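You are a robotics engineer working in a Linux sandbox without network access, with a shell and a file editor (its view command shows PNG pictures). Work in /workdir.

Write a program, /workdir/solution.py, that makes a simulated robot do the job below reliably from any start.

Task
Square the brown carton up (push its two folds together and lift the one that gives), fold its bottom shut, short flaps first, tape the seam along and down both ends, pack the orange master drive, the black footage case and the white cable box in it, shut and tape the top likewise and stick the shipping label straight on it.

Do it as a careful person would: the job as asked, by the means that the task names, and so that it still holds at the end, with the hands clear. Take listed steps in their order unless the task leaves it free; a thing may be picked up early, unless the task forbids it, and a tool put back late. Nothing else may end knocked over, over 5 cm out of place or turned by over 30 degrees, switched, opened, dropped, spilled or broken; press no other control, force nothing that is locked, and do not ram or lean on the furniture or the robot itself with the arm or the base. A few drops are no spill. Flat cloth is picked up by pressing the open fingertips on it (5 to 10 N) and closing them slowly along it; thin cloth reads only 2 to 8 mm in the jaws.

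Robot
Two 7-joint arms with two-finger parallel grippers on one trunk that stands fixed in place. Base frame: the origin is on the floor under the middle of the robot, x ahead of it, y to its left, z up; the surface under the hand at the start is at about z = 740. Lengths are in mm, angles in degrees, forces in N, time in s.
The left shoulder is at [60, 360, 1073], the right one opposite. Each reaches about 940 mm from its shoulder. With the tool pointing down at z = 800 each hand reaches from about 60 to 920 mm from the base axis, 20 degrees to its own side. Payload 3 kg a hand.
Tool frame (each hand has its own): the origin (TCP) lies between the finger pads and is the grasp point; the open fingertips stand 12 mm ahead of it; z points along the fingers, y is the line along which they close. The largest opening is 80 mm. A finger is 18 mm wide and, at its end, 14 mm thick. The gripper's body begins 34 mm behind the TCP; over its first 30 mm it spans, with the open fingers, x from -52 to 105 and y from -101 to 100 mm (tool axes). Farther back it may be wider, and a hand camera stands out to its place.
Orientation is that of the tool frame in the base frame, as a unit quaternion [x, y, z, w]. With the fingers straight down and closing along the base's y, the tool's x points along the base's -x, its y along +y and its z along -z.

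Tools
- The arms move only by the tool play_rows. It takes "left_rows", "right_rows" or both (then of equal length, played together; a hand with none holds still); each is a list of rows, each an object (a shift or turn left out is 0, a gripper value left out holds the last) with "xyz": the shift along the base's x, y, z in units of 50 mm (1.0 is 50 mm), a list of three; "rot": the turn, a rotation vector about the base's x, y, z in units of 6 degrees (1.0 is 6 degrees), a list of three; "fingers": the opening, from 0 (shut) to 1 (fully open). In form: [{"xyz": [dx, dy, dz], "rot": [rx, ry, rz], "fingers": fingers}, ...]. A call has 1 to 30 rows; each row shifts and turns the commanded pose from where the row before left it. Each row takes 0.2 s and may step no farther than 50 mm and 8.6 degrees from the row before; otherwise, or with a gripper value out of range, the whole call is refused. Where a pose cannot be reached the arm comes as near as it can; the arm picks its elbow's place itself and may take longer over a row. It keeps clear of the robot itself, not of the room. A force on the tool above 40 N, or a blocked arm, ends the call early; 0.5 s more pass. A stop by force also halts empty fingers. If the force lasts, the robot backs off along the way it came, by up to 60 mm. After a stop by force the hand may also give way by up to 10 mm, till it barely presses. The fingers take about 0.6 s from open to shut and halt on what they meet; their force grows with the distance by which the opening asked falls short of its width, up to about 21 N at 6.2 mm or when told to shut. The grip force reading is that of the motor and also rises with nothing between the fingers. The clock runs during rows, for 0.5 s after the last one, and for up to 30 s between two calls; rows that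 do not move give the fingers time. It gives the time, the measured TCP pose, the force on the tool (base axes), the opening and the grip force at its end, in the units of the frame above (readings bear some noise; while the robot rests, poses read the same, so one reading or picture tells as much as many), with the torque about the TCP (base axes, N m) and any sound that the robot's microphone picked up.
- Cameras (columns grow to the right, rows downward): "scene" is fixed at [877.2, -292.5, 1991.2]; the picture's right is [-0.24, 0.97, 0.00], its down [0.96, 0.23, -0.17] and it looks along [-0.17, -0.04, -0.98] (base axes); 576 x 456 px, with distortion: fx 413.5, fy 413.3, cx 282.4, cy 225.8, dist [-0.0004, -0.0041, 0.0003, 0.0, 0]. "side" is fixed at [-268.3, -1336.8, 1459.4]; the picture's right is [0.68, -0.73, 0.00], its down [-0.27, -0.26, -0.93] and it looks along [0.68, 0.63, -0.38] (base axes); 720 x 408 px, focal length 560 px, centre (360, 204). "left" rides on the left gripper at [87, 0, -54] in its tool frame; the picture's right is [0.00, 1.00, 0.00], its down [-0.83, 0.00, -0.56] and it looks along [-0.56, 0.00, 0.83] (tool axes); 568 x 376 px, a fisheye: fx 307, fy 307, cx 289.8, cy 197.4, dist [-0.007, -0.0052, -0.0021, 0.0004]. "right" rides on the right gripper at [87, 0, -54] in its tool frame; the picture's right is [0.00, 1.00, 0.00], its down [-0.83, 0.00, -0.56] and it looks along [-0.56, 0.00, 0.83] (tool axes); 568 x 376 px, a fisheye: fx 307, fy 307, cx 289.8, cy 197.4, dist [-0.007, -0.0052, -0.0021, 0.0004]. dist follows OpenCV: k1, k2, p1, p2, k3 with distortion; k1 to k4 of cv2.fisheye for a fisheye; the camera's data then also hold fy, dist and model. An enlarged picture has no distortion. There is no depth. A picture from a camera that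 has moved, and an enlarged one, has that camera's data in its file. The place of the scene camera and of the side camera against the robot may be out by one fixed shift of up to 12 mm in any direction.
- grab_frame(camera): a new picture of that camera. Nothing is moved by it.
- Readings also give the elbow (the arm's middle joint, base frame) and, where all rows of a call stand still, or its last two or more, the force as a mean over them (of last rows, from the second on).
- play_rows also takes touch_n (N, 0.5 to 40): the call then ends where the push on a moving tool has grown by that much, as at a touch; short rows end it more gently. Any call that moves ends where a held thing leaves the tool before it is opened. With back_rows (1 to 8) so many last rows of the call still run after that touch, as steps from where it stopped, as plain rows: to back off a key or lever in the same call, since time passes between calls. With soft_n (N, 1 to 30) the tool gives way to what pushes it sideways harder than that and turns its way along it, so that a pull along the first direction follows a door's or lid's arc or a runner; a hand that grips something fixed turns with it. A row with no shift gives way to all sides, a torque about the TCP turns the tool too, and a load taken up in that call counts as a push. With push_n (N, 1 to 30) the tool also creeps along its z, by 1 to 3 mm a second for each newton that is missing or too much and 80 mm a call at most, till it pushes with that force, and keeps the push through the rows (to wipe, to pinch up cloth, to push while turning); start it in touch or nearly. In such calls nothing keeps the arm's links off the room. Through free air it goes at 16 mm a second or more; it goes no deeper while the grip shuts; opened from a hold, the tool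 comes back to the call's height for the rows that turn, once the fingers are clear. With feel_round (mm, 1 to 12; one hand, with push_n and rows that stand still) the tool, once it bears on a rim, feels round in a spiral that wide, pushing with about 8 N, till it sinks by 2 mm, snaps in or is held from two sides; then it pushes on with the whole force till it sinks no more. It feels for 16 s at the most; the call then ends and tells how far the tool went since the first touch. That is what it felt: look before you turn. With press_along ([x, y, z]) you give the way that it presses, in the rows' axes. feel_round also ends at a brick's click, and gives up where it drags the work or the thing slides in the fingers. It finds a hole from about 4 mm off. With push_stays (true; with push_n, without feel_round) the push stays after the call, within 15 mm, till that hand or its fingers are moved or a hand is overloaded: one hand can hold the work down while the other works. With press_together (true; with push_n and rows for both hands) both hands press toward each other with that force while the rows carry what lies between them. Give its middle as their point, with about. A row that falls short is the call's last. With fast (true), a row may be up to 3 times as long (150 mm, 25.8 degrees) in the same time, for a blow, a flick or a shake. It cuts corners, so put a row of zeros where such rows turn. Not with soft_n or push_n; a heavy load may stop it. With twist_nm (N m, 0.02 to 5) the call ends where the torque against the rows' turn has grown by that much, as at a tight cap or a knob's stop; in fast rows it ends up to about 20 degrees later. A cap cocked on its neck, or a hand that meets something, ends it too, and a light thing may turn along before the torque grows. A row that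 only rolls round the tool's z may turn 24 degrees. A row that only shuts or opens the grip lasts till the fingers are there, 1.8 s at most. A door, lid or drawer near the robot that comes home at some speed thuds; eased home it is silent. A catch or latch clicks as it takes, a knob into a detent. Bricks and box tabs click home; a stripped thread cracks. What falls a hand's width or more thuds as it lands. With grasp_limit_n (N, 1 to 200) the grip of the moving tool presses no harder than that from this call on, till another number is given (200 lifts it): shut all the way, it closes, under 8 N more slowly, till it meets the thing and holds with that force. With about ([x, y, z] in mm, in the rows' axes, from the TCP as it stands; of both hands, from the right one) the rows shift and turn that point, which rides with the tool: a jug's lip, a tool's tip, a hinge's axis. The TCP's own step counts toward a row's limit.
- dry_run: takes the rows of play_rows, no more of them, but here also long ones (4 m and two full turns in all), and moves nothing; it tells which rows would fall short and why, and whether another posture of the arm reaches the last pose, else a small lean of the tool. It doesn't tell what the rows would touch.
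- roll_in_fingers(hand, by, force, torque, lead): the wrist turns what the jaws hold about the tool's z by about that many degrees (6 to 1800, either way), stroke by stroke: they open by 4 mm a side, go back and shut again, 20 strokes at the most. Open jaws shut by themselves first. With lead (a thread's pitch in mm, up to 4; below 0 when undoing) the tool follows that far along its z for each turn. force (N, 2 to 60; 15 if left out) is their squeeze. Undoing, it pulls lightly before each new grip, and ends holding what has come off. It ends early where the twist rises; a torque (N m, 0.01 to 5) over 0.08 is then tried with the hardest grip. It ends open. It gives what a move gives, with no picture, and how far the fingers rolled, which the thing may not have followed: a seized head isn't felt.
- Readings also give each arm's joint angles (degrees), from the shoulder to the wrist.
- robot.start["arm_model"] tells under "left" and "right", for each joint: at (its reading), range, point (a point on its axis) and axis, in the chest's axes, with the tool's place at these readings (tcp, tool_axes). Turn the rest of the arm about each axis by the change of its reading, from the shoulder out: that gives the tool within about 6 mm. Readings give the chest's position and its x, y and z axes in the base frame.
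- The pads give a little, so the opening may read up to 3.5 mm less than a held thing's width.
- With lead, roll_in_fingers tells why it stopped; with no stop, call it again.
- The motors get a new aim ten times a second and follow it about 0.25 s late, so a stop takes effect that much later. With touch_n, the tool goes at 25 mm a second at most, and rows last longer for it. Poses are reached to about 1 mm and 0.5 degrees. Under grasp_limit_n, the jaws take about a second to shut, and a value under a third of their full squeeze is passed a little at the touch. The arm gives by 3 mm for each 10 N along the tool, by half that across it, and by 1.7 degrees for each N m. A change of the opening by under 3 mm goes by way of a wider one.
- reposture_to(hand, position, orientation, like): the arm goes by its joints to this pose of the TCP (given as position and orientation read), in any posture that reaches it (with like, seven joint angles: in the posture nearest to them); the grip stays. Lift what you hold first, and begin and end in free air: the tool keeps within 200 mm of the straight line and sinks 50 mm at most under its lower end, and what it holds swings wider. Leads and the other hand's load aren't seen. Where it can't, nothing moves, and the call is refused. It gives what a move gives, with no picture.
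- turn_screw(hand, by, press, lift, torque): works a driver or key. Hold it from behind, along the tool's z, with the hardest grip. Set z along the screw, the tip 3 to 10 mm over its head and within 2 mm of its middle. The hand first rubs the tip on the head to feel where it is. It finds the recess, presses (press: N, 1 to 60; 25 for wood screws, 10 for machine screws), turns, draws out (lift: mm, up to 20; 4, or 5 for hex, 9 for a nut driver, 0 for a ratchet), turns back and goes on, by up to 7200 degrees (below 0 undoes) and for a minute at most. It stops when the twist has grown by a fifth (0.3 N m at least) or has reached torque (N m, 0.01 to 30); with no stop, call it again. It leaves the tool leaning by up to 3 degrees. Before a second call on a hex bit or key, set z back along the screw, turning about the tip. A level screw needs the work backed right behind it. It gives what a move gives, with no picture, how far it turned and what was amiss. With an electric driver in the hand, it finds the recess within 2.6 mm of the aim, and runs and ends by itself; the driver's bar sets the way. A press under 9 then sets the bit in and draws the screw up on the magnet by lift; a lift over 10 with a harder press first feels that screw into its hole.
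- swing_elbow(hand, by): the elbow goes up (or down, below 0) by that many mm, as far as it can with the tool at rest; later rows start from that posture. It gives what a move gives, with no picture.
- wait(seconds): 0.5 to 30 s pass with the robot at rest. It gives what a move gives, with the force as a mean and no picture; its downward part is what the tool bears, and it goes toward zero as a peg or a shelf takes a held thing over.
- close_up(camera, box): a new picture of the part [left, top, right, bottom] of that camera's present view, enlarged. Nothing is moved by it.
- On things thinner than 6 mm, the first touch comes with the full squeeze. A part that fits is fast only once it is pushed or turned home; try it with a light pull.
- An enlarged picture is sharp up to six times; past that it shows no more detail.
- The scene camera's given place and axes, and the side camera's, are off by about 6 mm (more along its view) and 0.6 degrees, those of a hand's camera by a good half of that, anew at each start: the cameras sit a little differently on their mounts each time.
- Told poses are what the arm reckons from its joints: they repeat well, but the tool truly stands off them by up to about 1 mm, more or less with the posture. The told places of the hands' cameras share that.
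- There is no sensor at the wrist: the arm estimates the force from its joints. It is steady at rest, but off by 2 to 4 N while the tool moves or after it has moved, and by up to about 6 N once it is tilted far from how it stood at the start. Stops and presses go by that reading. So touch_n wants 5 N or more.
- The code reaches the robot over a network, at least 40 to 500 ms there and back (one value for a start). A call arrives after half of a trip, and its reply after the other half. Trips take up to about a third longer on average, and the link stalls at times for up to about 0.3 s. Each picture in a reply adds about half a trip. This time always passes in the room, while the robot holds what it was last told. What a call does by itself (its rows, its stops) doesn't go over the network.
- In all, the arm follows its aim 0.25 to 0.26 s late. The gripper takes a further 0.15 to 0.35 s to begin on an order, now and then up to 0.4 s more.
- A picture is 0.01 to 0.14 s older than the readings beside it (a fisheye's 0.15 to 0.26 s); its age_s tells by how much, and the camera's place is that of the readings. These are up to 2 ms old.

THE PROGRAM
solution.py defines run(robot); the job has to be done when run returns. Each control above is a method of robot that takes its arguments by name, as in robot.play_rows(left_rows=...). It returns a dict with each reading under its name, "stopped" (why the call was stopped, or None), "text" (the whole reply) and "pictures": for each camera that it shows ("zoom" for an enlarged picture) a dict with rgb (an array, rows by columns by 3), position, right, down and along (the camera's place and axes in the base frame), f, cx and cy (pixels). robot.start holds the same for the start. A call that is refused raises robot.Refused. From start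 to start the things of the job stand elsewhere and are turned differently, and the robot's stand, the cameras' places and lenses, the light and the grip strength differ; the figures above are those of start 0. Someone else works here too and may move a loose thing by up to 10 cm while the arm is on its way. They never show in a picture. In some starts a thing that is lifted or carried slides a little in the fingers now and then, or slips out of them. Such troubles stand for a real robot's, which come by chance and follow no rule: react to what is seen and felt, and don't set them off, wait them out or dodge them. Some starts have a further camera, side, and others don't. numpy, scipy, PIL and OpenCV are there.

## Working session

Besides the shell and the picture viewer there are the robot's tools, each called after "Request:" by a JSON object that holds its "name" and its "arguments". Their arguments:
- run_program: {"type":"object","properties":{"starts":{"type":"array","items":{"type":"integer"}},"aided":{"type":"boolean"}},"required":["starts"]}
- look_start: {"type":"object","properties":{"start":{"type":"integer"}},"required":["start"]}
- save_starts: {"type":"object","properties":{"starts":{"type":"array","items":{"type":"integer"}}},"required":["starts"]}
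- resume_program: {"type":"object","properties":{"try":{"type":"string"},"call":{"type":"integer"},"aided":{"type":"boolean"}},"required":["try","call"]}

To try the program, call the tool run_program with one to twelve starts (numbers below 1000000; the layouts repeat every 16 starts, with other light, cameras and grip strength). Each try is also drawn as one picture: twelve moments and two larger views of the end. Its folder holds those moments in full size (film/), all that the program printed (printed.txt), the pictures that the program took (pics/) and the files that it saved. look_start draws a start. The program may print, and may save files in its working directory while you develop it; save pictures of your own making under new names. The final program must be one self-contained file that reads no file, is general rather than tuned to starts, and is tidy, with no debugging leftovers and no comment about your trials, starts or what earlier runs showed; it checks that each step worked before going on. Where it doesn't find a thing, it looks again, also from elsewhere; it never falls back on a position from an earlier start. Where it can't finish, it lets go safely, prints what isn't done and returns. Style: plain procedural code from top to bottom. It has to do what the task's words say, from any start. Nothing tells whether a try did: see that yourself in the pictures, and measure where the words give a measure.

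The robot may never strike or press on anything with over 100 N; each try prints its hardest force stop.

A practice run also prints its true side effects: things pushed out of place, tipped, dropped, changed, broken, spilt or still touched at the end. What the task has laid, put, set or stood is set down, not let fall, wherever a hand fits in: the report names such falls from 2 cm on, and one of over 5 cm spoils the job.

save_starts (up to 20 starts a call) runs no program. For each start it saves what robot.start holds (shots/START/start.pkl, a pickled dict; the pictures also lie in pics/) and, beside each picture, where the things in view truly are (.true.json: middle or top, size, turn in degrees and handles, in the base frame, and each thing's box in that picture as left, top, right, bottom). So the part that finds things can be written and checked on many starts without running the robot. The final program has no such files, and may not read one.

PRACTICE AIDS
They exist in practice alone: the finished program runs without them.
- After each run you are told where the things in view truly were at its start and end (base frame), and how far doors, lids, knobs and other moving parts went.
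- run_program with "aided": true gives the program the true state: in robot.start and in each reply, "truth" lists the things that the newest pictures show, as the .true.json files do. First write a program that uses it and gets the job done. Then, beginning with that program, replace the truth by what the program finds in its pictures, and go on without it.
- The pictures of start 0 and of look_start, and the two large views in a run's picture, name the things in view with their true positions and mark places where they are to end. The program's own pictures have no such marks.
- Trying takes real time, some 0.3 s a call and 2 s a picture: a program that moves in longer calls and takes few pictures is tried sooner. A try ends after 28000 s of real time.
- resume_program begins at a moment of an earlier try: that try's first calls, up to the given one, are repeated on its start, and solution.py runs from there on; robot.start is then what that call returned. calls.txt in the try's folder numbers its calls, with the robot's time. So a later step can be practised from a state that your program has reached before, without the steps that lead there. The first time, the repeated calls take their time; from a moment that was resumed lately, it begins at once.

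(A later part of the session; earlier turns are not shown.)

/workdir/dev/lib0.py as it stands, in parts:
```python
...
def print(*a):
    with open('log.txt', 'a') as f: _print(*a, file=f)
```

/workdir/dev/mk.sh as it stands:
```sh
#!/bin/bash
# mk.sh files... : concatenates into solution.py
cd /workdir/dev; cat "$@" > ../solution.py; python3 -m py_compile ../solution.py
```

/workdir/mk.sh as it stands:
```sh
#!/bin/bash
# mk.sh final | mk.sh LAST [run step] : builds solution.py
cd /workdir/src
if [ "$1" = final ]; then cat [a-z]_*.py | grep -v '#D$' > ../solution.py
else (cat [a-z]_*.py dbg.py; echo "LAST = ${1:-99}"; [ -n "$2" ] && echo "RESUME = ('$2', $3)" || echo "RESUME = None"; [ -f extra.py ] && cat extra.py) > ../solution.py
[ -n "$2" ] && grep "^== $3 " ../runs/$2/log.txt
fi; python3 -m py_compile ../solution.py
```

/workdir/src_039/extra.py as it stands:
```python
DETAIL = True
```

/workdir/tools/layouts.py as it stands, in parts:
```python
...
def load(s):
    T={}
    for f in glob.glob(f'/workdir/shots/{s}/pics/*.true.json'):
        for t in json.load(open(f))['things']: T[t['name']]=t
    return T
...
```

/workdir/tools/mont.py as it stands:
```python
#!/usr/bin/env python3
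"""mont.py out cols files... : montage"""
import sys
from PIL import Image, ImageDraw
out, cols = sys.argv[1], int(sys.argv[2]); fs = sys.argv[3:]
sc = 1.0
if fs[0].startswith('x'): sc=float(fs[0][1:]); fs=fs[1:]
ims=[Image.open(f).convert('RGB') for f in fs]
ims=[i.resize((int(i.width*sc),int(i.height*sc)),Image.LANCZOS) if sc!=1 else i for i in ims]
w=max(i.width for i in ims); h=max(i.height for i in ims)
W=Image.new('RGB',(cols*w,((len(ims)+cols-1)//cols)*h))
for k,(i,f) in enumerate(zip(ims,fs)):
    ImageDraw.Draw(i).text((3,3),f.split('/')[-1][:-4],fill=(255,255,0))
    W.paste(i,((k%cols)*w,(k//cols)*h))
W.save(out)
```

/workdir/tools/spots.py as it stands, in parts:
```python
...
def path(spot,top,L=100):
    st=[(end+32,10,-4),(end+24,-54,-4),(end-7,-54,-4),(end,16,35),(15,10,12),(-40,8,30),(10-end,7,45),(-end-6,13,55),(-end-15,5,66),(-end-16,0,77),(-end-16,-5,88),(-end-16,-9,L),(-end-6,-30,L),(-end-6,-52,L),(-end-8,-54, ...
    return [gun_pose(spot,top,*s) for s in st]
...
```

Request:
{"name": "run_program", "arguments": {"starts": [100,101,102,103,104,105,106,107,108,109]}}

```text
start 100: the program ran to its end; ended at 1146 s after 472 calls; force stops 0; side effects: none; picture: runs/055_start100/film.png
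truly, at the start (base frame, mm): brown carton middle [656.0, -181.0, 746.0], turned -90.0 degrees; orange master drive middle [583.0, 24.0, 755.0], turned 96.0 degrees; brown carton inside top [611.0, -181.0, 832.0], turned -90.0 degrees; black footage case middle [567.0, 122.0, 756.0], turned -46.0 degrees; white cable box middle [644.0, 314.0, 758.0], turned 171.0 degrees; shipping label middle [785.0, 90.0, 819.0], turned -90.0 degrees; brown carton back bottom flap middle [562.0, -351.0, 756.0], turned to 0.0 degrees (shut 90.0, open 0.0); brown carton front bottom flap middle [562.0, -181.0, 746.0], turned to 0.0 degrees (shut 90.0, open 0.0); brown carton right bottom flap middle [566.0, -386.0, 749.0], turned to -0.0 degrees (shut 90.0, open 0.0); brown carton left bottom flap middle [566.0, -146.0, 753.0], turned to 0.0 degrees (shut 90.0, open 0.0); brown carton back wall middle [656.0, -351.0, 756.0], turned to 178.0 degrees (shut 90.0, open 0.0); brown carton right wall middle [656.0, -386.0, 749.0], turned to 2.0 degrees (shut 90.0, open 0.0); brown carton left wall middle [656.0, -146.0, 753.0], turned to 2.0 degrees (shut 90.0, open 0.0); green packing mat middle [695.0, -220.0, 742.0], turned -90.0 degrees; brown carton back top flap middle [749.0, -351.0, 756.0], turned to 0.0 degrees (shut 90.0, open 0.0); brown carton front top flap middle [750.0, -181.0, 746.0], turned to 0.0 degrees (shut 90.0, open 0.0)
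truly, at the end (base frame, mm): brown carton middle [628.0, -345.0, 796.0], turned -170.0 degrees; orange master drive middle [613.0, -274.0, 758.0], turned 10.0 degrees; brown carton inside top [613.0, -260.0, 752.0], turned -170.0 degrees; black footage case middle [612.0, -275.0, 781.0], turned 10.0 degrees; white cable box middle [612.0, -272.0, 809.0], turned -170.0 degrees; shipping label middle [600.0, -217.0, 849.0], turned -80.0 degrees
truly, parts that move: brown carton back bottom flap turns from 90 (shut) to 0 (open) degrees: 0 at the start, 0 to 90.4 on the way, 90 at the end; brown carton front bottom flap turns from 90 (shut) to 0 (open) degrees: 0 at the start, -0.3 to 90.4 on the way, 90 at the end; brown carton right bottom flap turns from 90 (shut) to 0 (open) degrees: -0 at the start, -0 to 162.6 on the way, 89.7 at the end; brown carton left bottom flap turns from 90 (shut) to 0 (open) degrees: 0 at the start, 0 to 164.2 on the way, 89.7 at the end; brown carton back wall turns from 90 (shut) to 0 (open) degrees: 178 at the start, 47.6 to 178 on the way, 92.2 at the end; brown carton right wall turns from 90 (shut) to 0 (open) degrees: 2 at the start, 2 to 132.4 on the way, 87.8 at the end; brown carton left wall turns from 90 (shut) to 0 (open) degrees: 2 at the start, 2 to 132.4 on the way, 87.8 at the end; brown carton back top flap turns from 90 (shut) to 0 (open) degrees: 0 at the start, 0 to 90.3 on the way, 90.1 at the end
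An attempt to tape the top failed: it found no way there; nothing moved
Done: the carton is packed, taped and labelled.

start 101: the program ran to its end; ended at 1086 s after 462 calls; force stops 0; side effects: none; picture: runs/055_start101/film.png
truly, at the start (base frame, mm): brown carton middle [530.0, -135.0, 746.0], turned -90.0 degrees; orange master drive middle [577.0, 264.0, 755.0], turned 50.0 degrees; brown carton inside top [485.0, -135.0, 832.0], turned -90.0 degrees; black footage case middle [445.0, 135.0, 756.0], turned -93.0 degrees; white cable box middle [432.0, 239.0, 760.0], turned -87.0 degrees; shipping label middle [635.0, 90.0, 819.0], turned -90.0 degrees; brown carton back wall middle [530.0, -305.0, 756.0], turned to 178.0 degrees (shut 90.0, open 0.0); brown carton back bottom flap middle [436.0, -305.0, 756.0], turned to 0.0 degrees (shut 90.0, open 0.0); green packing mat middle [545.0, -220.0, 742.0], turned -90.0 degrees; brown carton right wall middle [530.0, -340.0, 749.0], turned to 2.0 degrees (shut 90.0, open 0.0); brown carton right bottom flap middle [440.0, -340.0, 749.0], turned to -0.0 degrees (shut 90.0, open 0.0); brown carton back top flap middle [624.0, -305.0, 756.0], turned to 0.0 degrees (shut 90.0, open 0.0); brown carton right top flap middle [620.0, -340.0, 749.0], turned to -0.0 degrees (shut 90.0, open 0.0); brown carton front bottom flap middle [436.0, -135.0, 746.0], turned to 0.0 degrees (shut 90.0, open 0.0); brown carton left wall middle [530.0, -100.0, 753.0], turned to 2.0 degrees (shut 90.0, open 0.0); brown carton left bottom flap middle [440.0, -100.0, 753.0], turned to 0.0 degrees (shut 90.0, open 0.0)
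truly, at the end (base frame, mm): brown carton middle [593.0, -367.0, 796.0], turned 180.0 degrees; orange master drive middle [592.0, -293.0, 758.0], turned 0.0 degrees; brown carton inside top [593.0, -280.0, 752.0], turned 180.0 degrees; black footage case middle [592.0, -294.0, 781.0], turned 180.0 degrees; white cable box middle [593.0, -293.0, 809.0], turned 179.0 degrees; shipping label middle [591.0, -237.0, 849.0], turned -90.0 degrees
truly, parts that move: brown carton back wall turns from 90 (shut) to 0 (open) degrees: 178 at the start, 47.8 to 178 on the way, 92.2 at the end; brown carton back bottom flap turns from 90 (shut) to 0 (open) degrees: 0 at the start, 0 to 90.3 on the way, 90 at the end; brown carton right wall turns from 90 (shut) to 0 (open) degrees: 2 at the start, 2 to 132.2 on the way, 87.8 at the end; brown carton right bottom flap turns from 90 (shut) to 0 (open) degrees: -0 at the start, -0 to 164.9 on the way, 89.7 at the end; brown carton back top flap turns from 90 (shut) to 0 (open) degrees: 0 at the start, 0 to 90.3 on the way, 90 at the end; brown carton right top flap turns from 90 (shut) to 0 (open) degrees: -0 at the start, -0 to 161.5 on the way, 90.9 at the end; brown carton front bottom flap turns from 90 (shut) to 0 (open) degrees: 0 at the start, -0.3 to 90.3 on the way, 90 at the end; brown carton left wall turns from 90 (shut) to 0 (open) degrees: 2 at the start, 2 to 132.2 on the way, 87.8 at the end
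Done: the carton is packed, taped and labelled.

start 102: the program ran to its end; ended at 1072 s after 478 calls; force stops 0; side effects: none; picture: runs/055_start102/film.png
truly, at the start (base frame, mm): brown carton middle [622.0, -134.0, 746.0], turned -91.0 degrees; orange master drive middle [555.0, 32.0, 755.0], turned 92.0 degrees; brown carton inside top [577.0, -134.0, 832.0], turned -91.0 degrees; black footage case middle [680.0, 229.0, 756.0], turned 10.0 degrees; white cable box middle [571.0, 170.0, 760.0], turned 35.0 degrees; shipping label middle [730.0, 89.0, 819.0], turned -91.0 degrees; brown carton back bottom flap middle [526.0, -303.0, 756.0], turned to 0.0 degrees (shut 90.0, open 0.0); brown carton right bottom flap middle [529.0, -338.0, 749.0], turned to -0.0 degrees (shut 90.0, open 0.0); brown carton front bottom flap middle [528.0, -133.0, 746.0], turned to 0.0 degrees (shut 90.0, open 0.0); brown carton back wall middle [620.0, -304.0, 756.0], turned to 178.0 degrees (shut 90.0, open 0.0); brown carton left bottom flap middle [532.0, -98.0, 753.0], turned to 0.0 degrees (shut 90.0, open 0.0); brown carton right wall middle [619.0, -339.0, 749.0], turned to 2.0 degrees (shut 90.0, open 0.0); green packing mat middle [636.0, -219.0, 742.0], turned -91.0 degrees; brown carton left wall middle [622.0, -99.0, 753.0], turned to 2.0 degrees (shut 90.0, open 0.0); brown carton back top flap middle [714.0, -305.0, 756.0], turned to 0.0 degrees (shut 90.0, open 0.0); brown carton front top flap middle [716.0, -135.0, 746.0], turned to 0.0 degrees (shut 90.0, open 0.0)
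truly, at the end (base frame, mm): brown carton middle [615.0, -353.0, 796.0], turned -165.0 degrees; orange master drive middle [592.0, -281.0, 758.0], turned 15.0 degrees; brown carton inside top [592.0, -270.0, 752.0], turned -165.0 degrees; black footage case middle [595.0, -283.0, 781.0], turned 15.0 degrees; white cable box middle [593.0, -282.0, 809.0], turned 15.0 degrees; shipping label middle [577.0, -231.0, 849.0], turned -75.0 degrees
truly, parts that move: brown carton back bottom flap turns from 90 (shut) to 0 (open) degrees: 0 at the start, 0 to 90.4 on the way, 90 at the end; brown carton right bottom flap turns from 90 (shut) to 0 (open) degrees: -0 at the start, -0 to 164.9 on the way, 89.7 at the end; brown carton front bottom flap turns from 90 (shut) to 0 (open) degrees: 0 at the start, -0.3 to 90.4 on the way, 90 at the end; brown carton back wall turns from 90 (shut) to 0 (open) degrees: 178 at the start, 47.5 to 178 on the way, 92.2 at the end; brown carton left bottom flap turns from 90 (shut) to 0 (open) degrees: 0 at the start, 0 to 164.1 on the way, 89.9 at the end; brown carton right wall turns from 90 (shut) to 0 (open) degrees: 2 at the start, 2 to 132.5 on the way, 87.8 at the end; brown carton left wall turns from 90 (shut) to 0 (open) degrees: 2 at the start, 2 to 132.5 on the way, 87.8 at the end; brown carton back top flap turns from 90 (shut) to 0 (open) degrees: 0 at the start, 0 to 90.3 on the way, 90.1 at the end
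Done: the carton is packed, taped and labelled.

start 103: the program ran to its end; ended at 1206 s after 558 calls; force stops 2, the hardest at 42 N; side effects: none; picture: runs/055_start103/film.png
truly, at the start (base frame, mm): brown carton middle [530.0, -235.0, 746.0], turned -90.0 degrees; orange master drive middle [450.0, -50.0, 755.0], turned -88.0 degrees; brown carton inside top [485.0, -235.0, 832.0], turned -90.0 degrees; black footage case middle [477.0, 217.0, 752.0], turned -116.0 degrees; white cable box middle [441.0, 42.0, 760.0], turned -112.0 degrees; shipping label middle [635.0, -10.0, 819.0], turned -90.0 degrees; brown carton front bottom flap middle [436.0, -235.0, 746.0], turned to 0.0 degrees (shut 90.0, open 0.0); brown carton back bottom flap middle [436.0, -405.0, 756.0], turned to 0.0 degrees (shut 90.0, open 0.0); brown carton left bottom flap middle [440.0, -200.0, 753.0], turned to 0.0 degrees (shut 90.0, open 0.0); brown carton back wall middle [530.0, -405.0, 756.0], turned to 178.0 degrees (shut 90.0, open 0.0); green packing mat middle [545.0, -320.0, 742.0], turned -90.0 degrees; brown carton left wall middle [530.0, -200.0, 753.0], turned to 2.0 degrees (shut 90.0, open 0.0); brown carton right bottom flap middle [440.0, -440.0, 749.0], turned to -0.0 degrees (shut 90.0, open 0.0); brown carton right wall middle [530.0, -440.0, 749.0], turned to 2.0 degrees (shut 90.0, open 0.0); label feeder middle [661.0, -10.0, 781.0], turned -90.0 degrees; brown carton front top flap middle [624.0, -235.0, 746.0], turned to 0.0 degrees (shut 90.0, open 0.0)
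truly, at the end (base frame, mm): brown carton middle [593.0, -382.0, 796.0], turned 180.0 degrees; orange master drive middle [592.0, -307.0, 758.0], turned -180.0 degrees; brown carton inside top [593.0, -295.0, 752.0], turned 180.0 degrees; black footage case middle [593.0, -307.0, 781.0], turned 180.0 degrees; white cable box middle [592.0, -305.0, 809.0], turned -180.0 degrees; shipping label middle [590.0, -253.0, 849.0], turned -90.0 degrees
truly, parts that move: brown carton front bottom flap turns from 90 (shut) to 0 (open) degrees: 0 at the start, -0.3 to 90.3 on the way, 90 at the end; brown carton back bottom flap turns from 90 (shut) to 0 (open) degrees: 0 at the start, 0 to 90.3 on the way, 90 at the end; brown carton left bottom flap turns from 90 (shut) to 0 (open) degrees: 0 at the start, 0 to 165.5 on the way, 89.7 at the end; brown carton back wall turns from 90 (shut) to 0 (open) degrees: 178 at the start, 47.5 to 178 on the way, 92.2 at the end; brown carton left wall turns from 90 (shut) to 0 (open) degrees: 2 at the start, 2 to 132.5 on the way, 87.8 at the end; brown carton right bottom flap turns from 90 (shut) to 0 (open) degrees: -0 at the start, -0 to 164.8 on the way, 89.7 at the end; brown carton right wall turns from 90 (shut) to 0 (open) degrees: 2 at the start, 2 to 132.5 on the way, 87.8 at the end; brown carton front top flap turns from 90 (shut) to 0 (open) degrees: 0 at the start, -0.4 to 90.4 on the way, 90.2 at the end
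An attempt to square the carton up failed: stopped in row 15 (left hand): the force on the tool passed its limit at 42 N (the readings are from after the stop); the commanded pose is now the measured one
An attempt to tape the bottom failed: stopped in row 8 (right hand): the held thing left the tool; the commanded pose is now the measured one
An attempt to tape the bottom failed: stopped in row 7 (right hand): the held thing left the tool; the commanded pose is now the measured one
Done: the carton is packed, taped and labelled.

start 104: the program ran to its end; ended at 995 s after 457 calls; force stops 0; side effects: none; picture: runs/055_start104/film.png
truly, at the start (base frame, mm): brown carton middle [580.0, -85.0, 746.0], turned -90.0 degrees; orange master drive middle [551.0, 86.0, 755.0], turned -73.0 degrees; brown carton inside top [535.0, -85.0, 832.0], turned -90.0 degrees; black footage case middle [429.0, 150.0, 756.0], turned 177.0 degrees; white cable box middle [518.0, 364.0, 758.0], turned -146.0 degrees; shipping label middle [685.0, 140.0, 819.0], turned -90.0 degrees; brown carton back wall middle [580.0, -255.0, 756.0], turned to 178.0 degrees (shut 90.0, open 0.0); brown carton back bottom flap middle [486.0, -255.0, 756.0], turned to 0.0 degrees (shut 90.0, open 0.0); green packing mat middle [595.0, -170.0, 742.0], turned -90.0 degrees; brown carton back top flap middle [674.0, -255.0, 756.0], turned to 0.0 degrees (shut 90.0, open 0.0); brown carton front bottom flap middle [486.0, -85.0, 746.0], turned to 0.0 degrees (shut 90.0, open 0.0); brown carton left wall middle [580.0, -50.0, 753.0], turned to 2.0 degrees (shut 90.0, open 0.0); brown carton left bottom flap middle [490.0, -50.0, 753.0], turned to 0.0 degrees (shut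 90.0, open 0.0); brown carton front top flap middle [674.0, -85.0, 746.0], turned to 0.0 degrees (shut 90.0, open 0.0); brown carton left top flap middle [670.0, -50.0, 753.0], turned to 0.0 degrees (shut 90.0, open 0.0); label feeder middle [711.0, 140.0, 781.0], turned -90.0 degrees
truly, at the end (base frame, mm): brown carton middle [594.0, -364.0, 796.0], turned -158.0 degrees; orange master drive middle [564.0, -296.0, 758.0], turned -159.0 degrees; brown carton inside top [561.0, -284.0, 752.0], turned -158.0 degrees; black footage case middle [563.0, -296.0, 781.0], turned -157.0 degrees; white cable box middle [540.0, 264.0, 760.0], turned -146.0 degrees; shipping label middle [543.0, -246.0, 849.0], turned -68.0 degrees
truly, parts that move: brown carton back wall turns from 90 (shut) to 0 (open) degrees: 178 at the start, 47.3 to 178 on the way, 92.2 at the end; brown carton back bottom flap turns from 90 (shut) to 0 (open) degrees: 0 at the start, 0 to 90.3 on the way, 90 at the end; brown carton back top flap turns from 90 (shut) to 0 (open) degrees: 0 at the start, 0 to 90.3 on the way, 90.1 at the end; brown carton front bottom flap turns from 90 (shut) to 0 (open) degrees: 0 at the start, -0.2 to 90.3 on the way, 90 at the end; brown carton left wall turns from 90 (shut) to 0 (open) degrees: 2 at the start, 2 to 132.7 on the way, 87.8 at the end; brown carton left bottom flap turns from 90 (shut) to 0 (open) degrees: 0 at the start, 0 to 164.9 on the way, 89.7 at the end; brown carton front top flap turns from 90 (shut) to 0 (open) degrees: 0 at the start, -0.5 to 90.4 on the way, 90.2 at the end; brown carton left top flap turns from 90 (shut) to 0 (open) degrees: 0 at the start, 0 to 161.6 on the way, 92 at the end
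An attempt to pack the white cable box failed: stopped in row 16 (left hand): the held thing left the tool; the commanded pose is now the measured one
Done: the carton is packed, taped and labelled.

start 105: the program ran to its end; ended at 1206 s after 558 calls; force stops 0; side effects: none; picture: runs/055_start105/film.png
truly, at the start (base frame, mm): brown carton middle [610.0, -265.0, 746.0], turned -51.0 degrees; orange master drive middle [420.0, -108.0, 755.0], turned 125.0 degrees; brown carton inside top [575.0, -293.0, 832.0], turned -51.0 degrees; black footage case middle [624.0, 120.0, 756.0], turned 117.0 degrees; white cable box middle [403.0, 155.0, 760.0], turned -160.0 degrees; shipping label middle [635.0, -10.0, 819.0], turned -90.0 degrees; brown carton left bottom flap middle [518.0, -295.0, 753.0], turned to 0.0 degrees (shut 90.0, open 0.0); brown carton front bottom flap middle [537.0, -325.0, 746.0], turned to 0.0 degrees (shut 90.0, open 0.0); label feeder middle [661.0, -10.0, 781.0], turned -90.0 degrees; green packing mat middle [545.0, -320.0, 742.0], turned -90.0 degrees; brown carton left wall middle [588.0, -238.0, 753.0], turned to 2.0 degrees (shut 90.0, open 0.0); brown carton back bottom flap middle [645.0, -456.0, 756.0], turned to 0.0 degrees (shut 90.0, open 0.0); brown carton back wall middle [718.0, -397.0, 756.0], turned to 178.0 degrees (shut 90.0, open 0.0); brown carton left top flap middle [657.0, -181.0, 753.0], turned to 0.0 degrees (shut 90.0, open 0.0); brown carton right bottom flap middle [670.0, -481.0, 749.0], turned to -0.0 degrees (shut 90.0, open 0.0); brown carton front top flap middle [683.0, -206.0, 746.0], turned to 0.0 degrees (shut 90.0, open 0.0)
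truly, at the end (base frame, mm): brown carton middle [596.0, -382.0, 796.0], turned 180.0 degrees; orange master drive middle [592.0, -309.0, 758.0], turned 178.0 degrees; brown carton inside top [597.0, -295.0, 752.0], turned 180.0 degrees; black footage case middle [593.0, -307.0, 781.0], turned -1.0 degrees; white cable box middle [592.0, -308.0, 809.0], turned 179.0 degrees; shipping label middle [592.0, -252.0, 849.0], turned -90.0 degrees
truly, parts that move: brown carton left bottom flap turns from 90 (shut) to 0 (open) degrees: 0 at the start, 0 to 163.8 on the way, 89.7 at the end; brown carton front bottom flap turns from 90 (shut) to 0 (open) degrees: 0 at the start, -0.3 to 90.3 on the way, 90 at the end; brown carton left wall turns from 90 (shut) to 0 (open) degrees: 2 at the start, 2 to 132.6 on the way, 87.8 at the end; brown carton back bottom flap turns from 90 (shut) to 0 (open) degrees: 0 at the start, 0 to 90.3 on the way, 90 at the end; brown carton back wall turns from 90 (shut) to 0 (open) degrees: 178 at the start, 47.4 to 178 on the way, 92.2 at the end; brown carton left top flap turns from 90 (shut) to 0 (open) degrees: 0 at the start, 0 to 164 on the way, 90.9 at the end; brown carton right bottom flap turns from 90 (shut) to 0 (open) degrees: -0 at the start, -0 to 164 on the way, 89.7 at the end; brown carton front top flap turns from 90 (shut) to 0 (open) degrees: 0 at the start, -0.7 to 90.3 on the way, 90.1 at the end
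An attempt to square the carton up failed: stopped in row 9 (left hand): the held thing left the tool; the commanded pose is now the measured one
Done: the carton is packed, taped and labelled.

start 106: the program ran to its end; ended at 1137 s after 480 calls; force stops 0; side effects: none; picture: runs/055_start106/film.png
truly, at the start (base frame, mm): brown carton middle [573.0, -72.0, 746.0], turned -90.0 degrees; orange master drive middle [647.0, 309.0, 755.0], turned -77.0 degrees; brown carton inside top [529.0, -71.0, 832.0], turned -90.0 degrees; black footage case middle [522.0, 105.0, 756.0], turned -113.0 degrees; white cable box middle [448.0, 305.0, 760.0], turned -24.0 degrees; shipping label middle [679.0, 153.0, 819.0], turned -90.0 degrees; brown carton back wall middle [572.0, -242.0, 756.0], turned to 178.0 degrees (shut 90.0, open 0.0); brown carton back bottom flap middle [478.0, -241.0, 756.0], turned to 0.0 degrees (shut 90.0, open 0.0); green packing mat middle [588.0, -157.0, 742.0], turned -90.0 degrees; brown carton right wall middle [572.0, -277.0, 749.0], turned to 2.0 degrees (shut 90.0, open 0.0); brown carton front bottom flap middle [479.0, -71.0, 746.0], turned to 0.0 degrees (shut 90.0, open 0.0); brown carton right bottom flap middle [482.0, -276.0, 749.0], turned to -0.0 degrees (shut 90.0, open 0.0); brown carton left wall middle [573.0, -37.0, 753.0], turned to 2.0 degrees (shut 90.0, open 0.0); brown carton left bottom flap middle [483.0, -36.0, 753.0], turned to 0.0 degrees (shut 90.0, open 0.0); label feeder middle [705.0, 152.0, 781.0], turned -90.0 degrees; brown carton back top flap middle [666.0, -242.0, 756.0], turned to 0.0 degrees (shut 90.0, open 0.0)
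truly, at the end (base frame, mm): brown carton middle [587.0, -370.0, 796.0], turned -158.0 degrees; orange master drive middle [557.0, -304.0, 758.0], turned -158.0 degrees; brown carton inside top [554.0, -289.0, 752.0], turned -158.0 degrees; black footage case middle [558.0, -302.0, 781.0], turned -159.0 degrees; white cable box middle [556.0, -301.0, 809.0], turned 21.0 degrees; shipping label middle [534.0, -248.0, 849.0], turned -68.0 degrees
truly, parts that move: brown carton back wall turns from 90 (shut) to 0 (open) degrees: 178 at the start, 47.3 to 178 on the way, 92.2 at the end; brown carton back bottom flap turns from 90 (shut) to 0 (open) degrees: 0 at the start, 0 to 90.3 on the way, 90 at the end; brown carton right wall turns from 90 (shut) to 0 (open) degrees: 2 at the start, 2 to 132.7 on the way, 87.8 at the end; brown carton front bottom flap turns from 90 (shut) to 0 (open) degrees: 0 at the start, -0.5 to 90.3 on the way, 90 at the end; brown carton right bottom flap turns from 90 (shut) to 0 (open) degrees: -0 at the start, -0 to 163.3 on the way, 89.7 at the end; brown carton left wall turns from 90 (shut) to 0 (open) degrees: 2 at the start, 2 to 132.7 on the way, 87.8 at the end; brown carton left bottom flap turns from 90 (shut) to 0 (open) degrees: 0 at the start, 0 to 162.7 on the way, 89.7 at the end; brown carton back top flap turns from 90 (shut) to 0 (open) degrees: 0 at the start, 0 to 90.3 on the way, 90.2 at the end
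Done: the carton is packed, taped and labelled.

start 107: the program ran to its end; ended at 1122 s after 529 calls; force stops 1, the hardest at 40 N; side effects: none; picture: runs/055_start107/film.png
truly, at the start (base frame, mm): brown carton middle [530.0, -219.0, 746.0], turned -90.0 degrees; orange master drive middle [420.0, 216.0, 751.0], turned -93.0 degrees; brown carton inside top [486.0, -219.0, 832.0], turned -90.0 degrees; black footage case middle [410.0, 25.0, 756.0], turned 140.0 degrees; white cable box middle [531.0, 87.0, 760.0], turned 120.0 degrees; shipping label middle [636.0, 5.0, 819.0], turned -90.0 degrees; brown carton back wall middle [530.0, -389.0, 756.0], turned to 178.0 degrees (shut 90.0, open 0.0); green packing mat middle [545.0, -305.0, 742.0], turned -90.0 degrees; brown carton back bottom flap middle [436.0, -389.0, 756.0], turned to 0.0 degrees (shut 90.0, open 0.0); brown carton back top flap middle [623.0, -390.0, 756.0], turned to 0.0 degrees (shut 90.0, open 0.0); brown carton right wall middle [529.0, -425.0, 749.0], turned to 2.0 degrees (shut 90.0, open 0.0); brown carton left wall middle [530.0, -184.0, 753.0], turned to 2.0 degrees (shut 90.0, open 0.0); brown carton right bottom flap middle [439.0, -424.0, 749.0], turned to -0.0 degrees (shut 90.0, open 0.0); brown carton front bottom flap middle [436.0, -219.0, 746.0], turned to 0.0 degrees (shut 90.0, open 0.0); brown carton right top flap middle [619.0, -425.0, 749.0], turned to -0.0 degrees (shut 90.0, open 0.0); brown carton front top flap middle [624.0, -220.0, 746.0], turned to 0.0 degrees (shut 90.0, open 0.0)
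truly, at the end (base frame, mm): brown carton middle [596.0, -367.0, 796.0], turned 180.0 degrees; orange master drive middle [594.0, -294.0, 758.0], turned 180.0 degrees; brown carton inside top [596.0, -280.0, 752.0], turned 180.0 degrees; black footage case middle [595.0, -292.0, 781.0], turned 179.0 degrees; white cable box middle [594.0, -292.0, 809.0], turned 180.0 degrees; shipping label middle [595.0, -237.0, 849.0], turned -90.0 degrees
truly, parts that move: brown carton back wall turns from 90 (shut) to 0 (open) degrees: 178 at the start, 46.6 to 178 on the way, 92.2 at the end; brown carton back bottom flap turns from 90 (shut) to 0 (open) degrees: 0 at the start, 0 to 90.3 on the way, 90 at the end; brown carton back top flap turns from 90 (shut) to 0 (open) degrees: 0 at the start, 0 to 90.3 on the way, 90.1 at the end; brown carton right wall turns from 90 (shut) to 0 (open) degrees: 2 at the start, 2 to 133.4 on the way, 87.8 at the end; brown carton left wall turns from 90 (shut) to 0 (open) degrees: 2 at the start, 2 to 133.4 on the way, 87.8 at the end; brown carton right bottom flap turns from 90 (shut) to 0 (open) degrees: -0 at the start, -0 to 163.3 on the way, 89.7 at the end; brown carton front bottom flap turns from 90 (shut) to 0 (open) degrees: 0 at the start, -0.1 to 90.3 on the way, 90 at the end; brown carton right top flap turns from 90 (shut) to 0 (open) degrees: -0 at the start, -0 to 162 on the way, 92.8 at the end
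An attempt to square the carton up failed: the carton fell flat again
Done: the carton is packed, taped and labelled.

start 108: the program ran to its end; ended at 1115 s after 472 calls; force stops 0; side effects: none; picture: runs/055_start108/film.png
truly, at the start (base frame, mm): brown carton middle [524.0, -184.0, 746.0], turned -89.0 degrees; orange master drive middle [402.0, 207.0, 755.0], turned 103.0 degrees; brown carton inside top [480.0, -184.0, 832.0], turned -89.0 degrees; black footage case middle [546.0, 74.0, 756.0], turned -176.0 degrees; white cable box middle [525.0, 248.0, 758.0], turned -147.0 degrees; shipping label middle [627.0, 42.0, 819.0], turned -89.0 degrees; brown carton back wall middle [526.0, -354.0, 756.0], turned to 178.0 degrees (shut 90.0, open 0.0); green packing mat middle [540.0, -268.0, 742.0], turned -89.0 degrees; brown carton back bottom flap middle [432.0, -355.0, 756.0], turned to 0.0 degrees (shut 90.0, open 0.0); brown carton right wall middle [526.0, -389.0, 749.0], turned to 2.0 degrees (shut 90.0, open 0.0); brown carton back top flap middle [620.0, -353.0, 756.0], turned to 0.0 degrees (shut 90.0, open 0.0); brown carton right bottom flap middle [436.0, -390.0, 749.0], turned to -0.0 degrees (shut 90.0, open 0.0); brown carton left wall middle [524.0, -149.0, 753.0], turned to 2.0 degrees (shut 90.0, open 0.0); brown carton front bottom flap middle [430.0, -185.0, 746.0], turned to 0.0 degrees (shut 90.0, open 0.0); brown carton front top flap middle [618.0, -183.0, 746.0], turned to 0.0 degrees (shut 90.0, open 0.0); label feeder middle [653.0, 43.0, 781.0], turned -89.0 degrees
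truly, at the end (base frame, mm): brown carton middle [595.0, -367.0, 796.0], turned 180.0 degrees; orange master drive middle [596.0, -292.0, 758.0], turned 0.0 degrees; brown carton inside top [596.0, -280.0, 752.0], turned 180.0 degrees; black footage case middle [596.0, -294.0, 781.0], turned 179.0 degrees; white cable box middle [595.0, -293.0, 809.0], turned 180.0 degrees; shipping label middle [594.0, -240.0, 849.0], turned -90.0 degrees
truly, parts that move: brown carton back wall turns from 90 (shut) to 0 (open) degrees: 178 at the start, 47.6 to 178 on the way, 92.2 at the end; brown carton back bottom flap turns from 90 (shut) to 0 (open) degrees: 0 at the start, 0 to 90.3 on the way, 90 at the end; brown carton right wall turns from 90 (shut) to 0 (open) degrees: 2 at the start, 2 to 132.4 on the way, 87.8 at the end; brown carton back top flap turns from 90 (shut) to 0 (open) degrees: 0 at the start, 0 to 90.4 on the way, 90.1 at the end; brown carton right bottom flap turns from 90 (shut) to 0 (open) degrees: -0 at the start, -0 to 164.8 on the way, 89.7 at the end; brown carton left wall turns from 90 (shut) to 0 (open) degrees: 2 at the start, 2 to 132.4 on the way, 87.8 at the end; brown carton front bottom flap turns from 90 (shut) to 0 (open) degrees: 0 at the start, -0.2 to 90.3 on the way, 90 at the end; brown carton front top flap turns from 90 (shut) to 0 (open) degrees: 0 at the start, -0.4 to 90.4 on the way, 90.2 at the end
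Done: the carton is packed, taped and labelled.

start 109: the program ran to its end; ended at 175 s after 129 calls; force stops 0; side effects: none; picture: runs/055_start109/film.png
truly, at the start (base frame, mm): brown carton middle [507.0, -236.0, 746.0], turned -9.0 degrees; orange master drive middle [400.0, 0.0, 755.0], turned -88.0 degrees; brown carton inside top [500.0, -280.0, 832.0], turned -9.0 degrees; black footage case middle [496.0, 297.0, 752.0], turned -4.0 degrees; white cable box middle [540.0, 184.0, 760.0], turned -118.0 degrees; shipping label middle [585.0, 40.0, 819.0], turned -90.0 degrees; label feeder middle [611.0, 40.0, 781.0], turned -90.0 degrees; brown carton front bottom flap middle [492.0, -329.0, 746.0], turned to 0.0 degrees (shut 90.0, open 0.0); brown carton left bottom flap middle [458.0, -320.0, 753.0], turned to 0.0 degrees (shut 90.0, open 0.0); green packing mat middle [495.0, -270.0, 742.0], turned -90.0 degrees; brown carton left wall middle [472.0, -231.0, 753.0], turned to 2.0 degrees (shut 90.0, open 0.0); brown carton back bottom flap middle [660.0, -355.0, 756.0], turned to 0.0 degrees (shut 90.0, open 0.0); brown carton back wall middle [674.0, -262.0, 756.0], turned to 178.0 degrees (shut 90.0, open 0.0); brown carton left top flap middle [486.0, -142.0, 753.0], turned to 0.0 degrees (shut 90.0, open 0.0); brown carton front top flap middle [521.0, -143.0, 746.0], turned to 0.0 degrees (shut 90.0, open 0.0); brown carton right bottom flap middle [695.0, -357.0, 749.0], turned to -0.0 degrees (shut 90.0, open 0.0)
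truly, at the end (base frame, mm): brown carton middle [507.0, -236.0, 746.0], turned -9.0 degrees; orange master drive middle [400.0, 0.0, 755.0], turned -88.0 degrees; brown carton inside top [500.0, -280.0, 832.0], turned -9.0 degrees; black footage case middle [496.0, 297.0, 752.0], turned -4.0 degrees; white cable box middle [540.0, 184.0, 760.0], turned -118.0 degrees; shipping label middle [585.0, 40.0, 819.0], turned -90.0 degrees
truly, parts that move: brown carton front bottom flap turns from 90 (shut) to 0 (open) degrees: 0 at the start, 0 to 0 on the way, 0 at the end; brown carton left bottom flap turns from 90 (shut) to 0 (open) degrees: 0 at the start, 0 to 0 on the way, 0 at the end; brown carton left wall turns from 90 (shut) to 0 (open) degrees: 2 at the start, 2 to 2 on the way, 2 at the end; brown carton back bottom flap turns from 90 (shut) to 0 (open) degrees: 0 at the start, 0 to 0 on the way, 0 at the end; brown carton back wall turns from 90 (shut) to 0 (open) degrees: 178 at the start, 178 to 178 on the way, 178 at the end; brown carton left top flap turns from 90 (shut) to 0 (open) degrees: 0 at the start, 0 to 0 on the way, 0 at the end; brown carton front top flap turns from 90 (shut) to 0 (open) degrees: 0 at the start, 0 to 0 on the way, 0 at the end; brown carton right bottom flap turns from 90 (shut) to 0 (open) degrees: -0 at the start, -0 to -0 on the way, -0 at the end
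An attempt to look round failed: the scene camera does not show the fingers
An attempt to look round failed: the scene camera does not show the fingers
An attempt to look round failed: the scene camera does not show the fingers
An attempt to look round failed: the scene camera does not show the fingers
An attempt to look round failed: the scene camera does not show the fingers
An attempt to look round failed: the scene camera does not show the fingers
Not done: look round; square the carton up; stand the carton bottom up; fold the bottom shut; tape the bottom; turn the carton over; pack the orange master drive; pack the black footage case; pack the white cable box; fold the top shut; tape the top; stick the label on
```

```bash
cd /workdir && cp -r src src_055 && ./mk.sh 99 && python3 tools/mont.py pics/m.png 4 x0.55 $(ls runs/055_start109/pics/*.png | grep -v 000_ | head -7) runs/055_start109/pics/000_scene.png
```

```text
(no output)
```

View /workdir/pics/m.png

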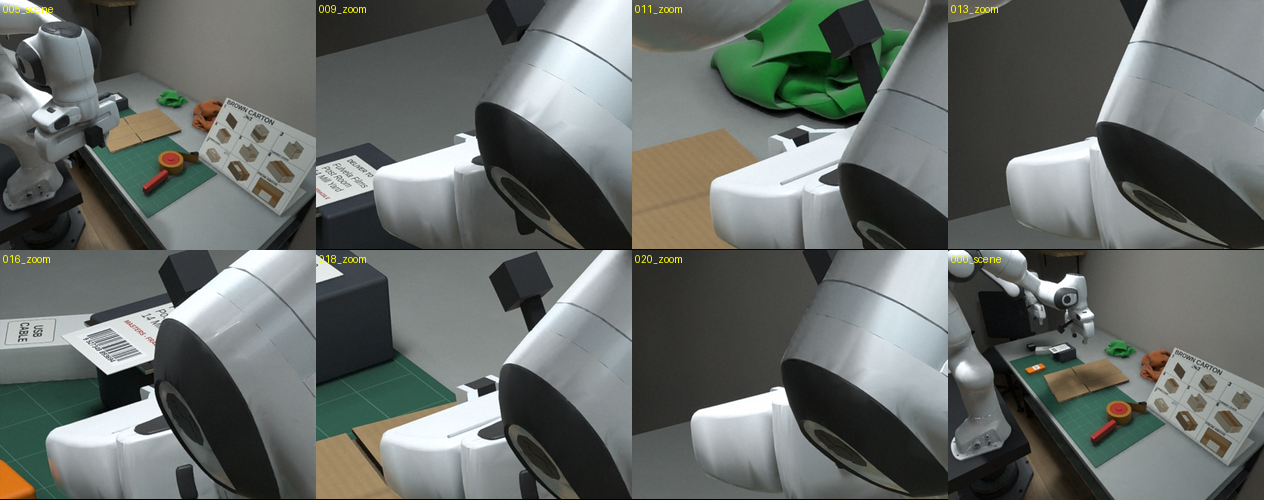

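Request:
{"name": "save_starts", "arguments": {"starts": [2000,2001,2002,2003,2004,2005,2006,2007,2008,2009,2010,2011,2012,2013,2014,2015,2016,2017,2018,2019]}}

```text
shots/2000: start.pkl, pics/000_scene.true.json, pics/000_right.true.json, pics/000_left.true.json, pics/000_side.true.json
shots/2001: start.pkl, pics/000_scene.true.json, pics/000_right.true.json, pics/000_left.true.json, pics/000_side.true.json
shots/2002: start.pkl, pics/000_scene.true.json, pics/000_right.true.json, pics/000_left.true.json, pics/000_side.true.json
shots/2003: start.pkl, pics/000_scene.true.json, pics/000_right.true.json, pics/000_left.true.json, pics/000_side.true.json
shots/2004: start.pkl, pics/000_scene.true.json, pics/000_right.true.json, pics/000_left.true.json, pics/000_side.true.json
shots/2005: start.pkl, pics/000_scene.true.json, pics/000_right.true.json, pics/000_left.true.json, pics/000_side.true.json
shots/2006: start.pkl, pics/000_scene.true.json, pics/000_right.true.json, pics/000_left.true.json, pics/000_side.true.json
shots/2007: start.pkl, pics/000_scene.true.json, pics/000_right.true.json, pics/000_left.true.json, pics/000_side.true.json
shots/2008: start.pkl, pics/000_scene.true.json, pics/000_right.true.json, pics/000_left.true.json, pics/000_side.true.json
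shots/2009: start.pkl, pics/000_scene.true.json, pics/000_right.true.json, pics/000_left.true.json, pics/000_side.true.json
shots/2010: start.pkl, pics/000_scene.true.json, pics/000_right.true.json, pics/000_left.true.json, pics/000_side.true.json
shots/2011: start.pkl, pics/000_scene.true.json, pics/000_right.true.json, pics/000_left.true.json, pics/000_side.true.json
shots/2012: start.pkl, pics/000_scene.true.json, pics/000_right.true.json, pics/000_left.true.json, pics/000_side.true.json
shots/2013: start.pkl, pics/000_scene.true.json, pics/000_right.true.json, pics/000_left.true.json, pics/000_side.true.json
shots/2014: start.pkl, pics/000_scene.true.json, pics/000_right.true.json, pics/000_left.true.json, pics/000_side.true.json
shots/2015: start.pkl, pics/000_scene.true.json, pics/000_right.true.json, pics/000_left.true.json, pics/000_side.true.json
shots/2016: start.pkl, pics/000_scene.true.json, pics/000_right.true.json, pics/000_left.true.json, pics/000_side.true.json
shots/2017: start.pkl, pics/000_scene.true.json, pics/000_right.true.json, pics/000_left.true.json, pics/000_side.true.json
shots/2018: start.pkl, pics/000_scene.true.json, pics/000_right.true.json, pics/000_left.true.json, pics/000_side.true.json
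shots/2019: start.pkl, pics/000_scene.true.json, pics/000_right.true.json, pics/000_left.true.json, pics/000_side.true.json
```

```bash
cd /workdir && cat > tools/cams.py <<'E'
"""scene camera places of all known starts: azimuth/elevation/distance from the mat"""
import json,glob,re,sys,os,numpy as np
seen={}
for f in glob.glob('/workdir/runs/*/pics/000_scene.json')+glob.glob('/workdir/shots/*/pics/*scene.json'):
    s=int(re.search(r'(?:start|shots/)(\d+)',f)[1]); seen[s]=f
rows=[]
for s,f in sorted(seen.items()):
    c=json.load(open(f)); d=np.array(c['position'])-(580,-200,744)
    rows.append((round(np.degrees(np.arctan2(d[2],np.hypot(*d[:2])))),round(np.degrees(np.arctan2(d[1],d[0]))),s,round(np.linalg.norm(d),-1),os.path.exists(f.replace('scene','side'))))
lim=float(sys.argv[1]) if len(sys.argv)>1 else 99
print(len(rows)); print('; '.join(f"{s}:e{e} a{a} d{d:.0f}{'s' if side else ''}" for e,a,s,d,side in sorted(rows) if e<lim))
E
python3 tools/cams.py; cat runs/055_start109/pics/000_scene.json | tr -d ' \n'; ls runs/055_start109/pics/000*
```

```text
71
109:e33 a-119 d1350s; 27:e65 a-115 d1360s; 33:e69 a-61 d1290s; 2019:e69 a174 d1360s; 24:e70 a-138 d1660s; 48:e70 a-21 d1280s; 104:e70 a176 d1660s; 42:e71 a-112 d1310s; 2007:e71 a-69 d1330s; 23:e71 a-45 d1660s; 106:e71 a-5 d1280s; 12:e71 a136 d1620s; 40:e71 a143 d1300s; 56:e71 a163 d1650s; 15:e71 a175 d1270s; 105:e72 a-38 d1260s; 100:e72 a1 d1310s; 2011:e72 a152 d1620s; 16:e72 a163 d1260s; 11:e72 a165 d1630s; 30:e73 a-157 d1660s; 18:e73 a-41 d1640s; 50:e73 a6 d1250s; 3:e73 a120 d1350s; 2003:e73 a127 d1350s; 31:e73 a137 d1250s; 22:e73 a159 d1220s; 2017:e74 a-70 d1290s; 107:e74 a-29 d1300s; 2009:e74 a-23 d1240s; 2010:e74 a159 d1290s; 35:e75 a94 d1340s; 102:e75 a127 d1220s; 6:e76 a-166 d1250s; 29:e76 a-69 d1310s; 52:e76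 a-69 d1320s; 0:e76 a-17 d1290s; 2002:e77 a2 d1260s; 2014:e77 a6 d1250s; 19:e77 a61 d1330s; 28:e77 a166 d1290s; 25:e78 a57 d1200s; 10:e78 a65 d1280s; 4:e79 a-174 d1300s; 2:e79 a-53 d1290s; 2000:e79 a-34 d1290s; 9:e79 a-22 d1250s; 26:e79 a14 d1290s; 108:e79 a17 d1270s; 2008:e79 a40 d1300s; 2013:e79 a79 d1270s; 13:e80 a-71 d1310s; 5:e80 a-36 d1270s; 54:e80 a179 d1260s; 7:e81 a-85 d1320s; 2004:e81 a-34 d1320s; 2006:e81 a-31 d1270s; 2015:e81 a-19 d1290s; 2001:e81 a81 d1250s; 20:e82 a-47 d1320s; 1:e82 a8 d1260s; 103:e83 a-91 d1320s; 14:e83 a-58 d1290s; 2018:e83 a-16 d1270s; 2005:e83 a54 d1270s; 101:e83 a86 d1260s; 17:e84 a117 d1260s; 2016:e86 a-23 d1290s; 60:e86 a-9 d1290s; 8:e86 a11 d1310s; 2012:e89 a40 d1290s
{"position":[21.6,-1188.5,1473.0],"right":[0.8045,-0.5939,0.0],"down":[-0.3228,-0.4372,-0.8394],"along":[0.4986,0.6754,-0.5435],"f":430.0,"cx":282.4,"cy":225.8,"fy":429.8,"dist":[-0.0004,-0.0041,0.0003,0.0,0],"model":"radial","age_s":0.051}runs/055_start109/pics/000_left.json
runs/055_start109/pics/000_left.png
runs/055_start109/pics/000_right.json
runs/055_start109/pics/000_right.png
runs/055_start109/pics/000_scene.json
runs/055_start109/pics/000_scene.png
runs/055_start109/pics/000_side.json
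runs/055_start109/pics/000_side.png
```

```bash
cd /workdir && sed -i 's/c=json.load(open(f));/c=json.load(open(f.replace("scene",os.environ.get("CAM","scene"))));/' tools/cams.py && CAM=side python3 tools/cams.py | sed 's/ d1/ 1/g; s/s;/;/g'; python3 tools/mont.py pics/m.png 2 x1 runs/055_start109/pics/000_scene.png runs/055_start109/pics/000_side.png
```

```text
71
108:e14 a-109 1630; 16:e15 a-113 1970; 28:e15 a-113 1630; 104:e15 a113 1520; 2017:e16 a-128 1260; 48:e16 a-120 1210; 23:e17 a-128 1360; 2015:e17 a-117 1220; 2000:e17 a-115 1220; 103:e17 a-114 1370; 2016:e17 a-114 1220; 2013:e17 a-111 1310; 107:e18 a-126 1330; 40:e18 a-125 1190; 2010:e18 a-125 1220; 56:e18 a-120 1190; 1:e18 a-118 1620; 31:e18 a-115 1220; 2005:e18 a117 1470; 105:e19 a-128 1290; 60:e19 a-126 1290; 2012:e19 a-126 1290; 106:e19 a-123 1220; 2018:e19 a-115 1290; 7:e19 a-113 1370; 11:e19 a-111 d2100; 15:e19 a-111 1580; 9:e19 a-105 1310; 19:e19 a-97 1230; 14:e20 a-122 1660; 25:e20 a-116 1310; 26:e20 a-113 1580; 2007:e21 a-128 1720; 27:e21 a-121 1690; 2:e21 a-117 1290; 2014:e22 a-126 1310; 109:e22 a-115 d2080; 2006:e22 a-114 1570; 2009:e22 a-108 1310; 29:e23 a-128 1330; 35:e23 a-125 1270; 100:e24 a-118 1580; 2003:e24 a-101 1250; 4:e25 a-129 1220; 17:e25 a-126 1280; 12:e25 a-125 1300; 52:e25 a-121 1220; 10:e25 a-110 1240; 2008:e26 a-130 1220; 5:e26 a-109 1270; 18:e26 a121 1050; 22:e26 a124 1040; 0:e27 a-127 1590; 8:e27 a-125 1220; 2019:e27 a-125 1280; 13:e27 a-119 1340; 30:e27 a-118 1670; 3:e27 a-112 1270; 2004:e27 a-90 1250; 20:e27 a120 1150; 42:e27 a123 1520; 6:e28 a-132 1210; 50:e28 a-131 1290; 102:e28 a-130 1560; 101:e28 a-127 1280; 33:e28 a-119 1290; 2001:e28 a-108 1290; 2002:e29 a-133 1290; 54:e29 a-126 1220; 24:e30 a-116 1230; 2011:e35 a115 1080s
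```

View /workdir/pics/m.png

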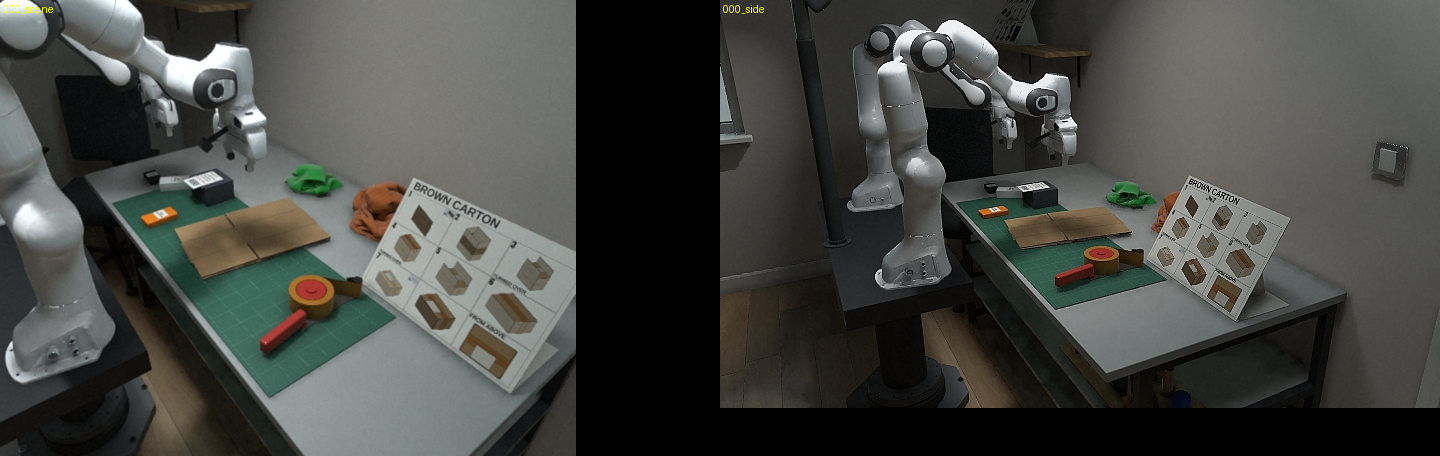

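Request:
{"name": "save_starts", "arguments": {"starts": [2029,2045,2061,2077,2093,2109,2125,2141,2157,2173,2189,2205,2020,2021,2022,2023,2024,2025,2026,2027]}}

```text
shots/2029: start.pkl, pics/000_scene.true.json, pics/000_right.true.json, pics/000_left.true.json, pics/000_side.true.json
shots/2045: start.pkl, pics/000_scene.true.json, pics/000_right.true.json, pics/000_left.true.json, pics/000_side.true.json
shots/2061: start.pkl, pics/000_scene.true.json, pics/000_right.true.json, pics/000_left.true.json, pics/000_side.true.json
shots/2077: start.pkl, pics/000_scene.true.json, pics/000_right.true.json, pics/000_left.true.json, pics/000_side.true.json
shots/2093: start.pkl, pics/000_scene.true.json, pics/000_right.true.json, pics/000_left.true.json, pics/000_side.true.json
shots/2109: start.pkl, pics/000_scene.true.json, pics/000_right.true.json, pics/000_left.true.json, pics/000_side.true.json
shots/2125: start.pkl, pics/000_scene.true.json, pics/000_right.true.json, pics/000_left.true.json, pics/000_side.true.json
shots/2141: start.pkl, pics/000_scene.true.json, pics/000_right.true.json, pics/000_left.true.json, pics/000_side.true.json
shots/2157: start.pkl, pics/000_scene.true.json, pics/000_right.true.json, pics/000_left.true.json, pics/000_side.true.json
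shots/2173: start.pkl, pics/000_scene.true.json, pics/000_right.true.json, pics/000_left.true.json, pics/000_side.true.json
shots/2189: start.pkl, pics/000_scene.true.json, pics/000_right.true.json, pics/000_left.true.json, pics/000_side.true.json
shots/2205: start.pkl, pics/000_scene.true.json, pics/000_right.true.json, pics/000_left.true.json, pics/000_side.true.json
shots/2020: start.pkl, pics/000_scene.true.json, pics/000_right.true.json, pics/000_left.true.json, pics/000_side.true.json
shots/2021: start.pkl, pics/000_scene.true.json, pics/000_right.true.json, pics/000_left.true.json, pics/000_side.true.json
shots/2022: start.pkl, pics/000_scene.true.json, pics/000_right.true.json, pics/000_left.true.json, pics/000_side.true.json
shots/2023: start.pkl, pics/000_scene.true.json, pics/000_right.true.json, pics/000_left.true.json, pics/000_side.true.json
shots/2024: start.pkl, pics/000_scene.true.json, pics/000_right.true.json, pics/000_left.true.json, pics/000_side.true.json
shots/2025: start.pkl, pics/000_scene.true.json, pics/000_right.true.json, pics/000_left.true.json, pics/000_side.true.json
shots/2026: start.pkl, pics/000_scene.true.json, pics/000_right.true.json, pics/000_left.true.json, pics/000_side.true.json
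shots/2027: start.pkl, pics/000_scene.true.json, pics/000_right.true.json, pics/000_left.true.json, pics/000_side.true.json
```

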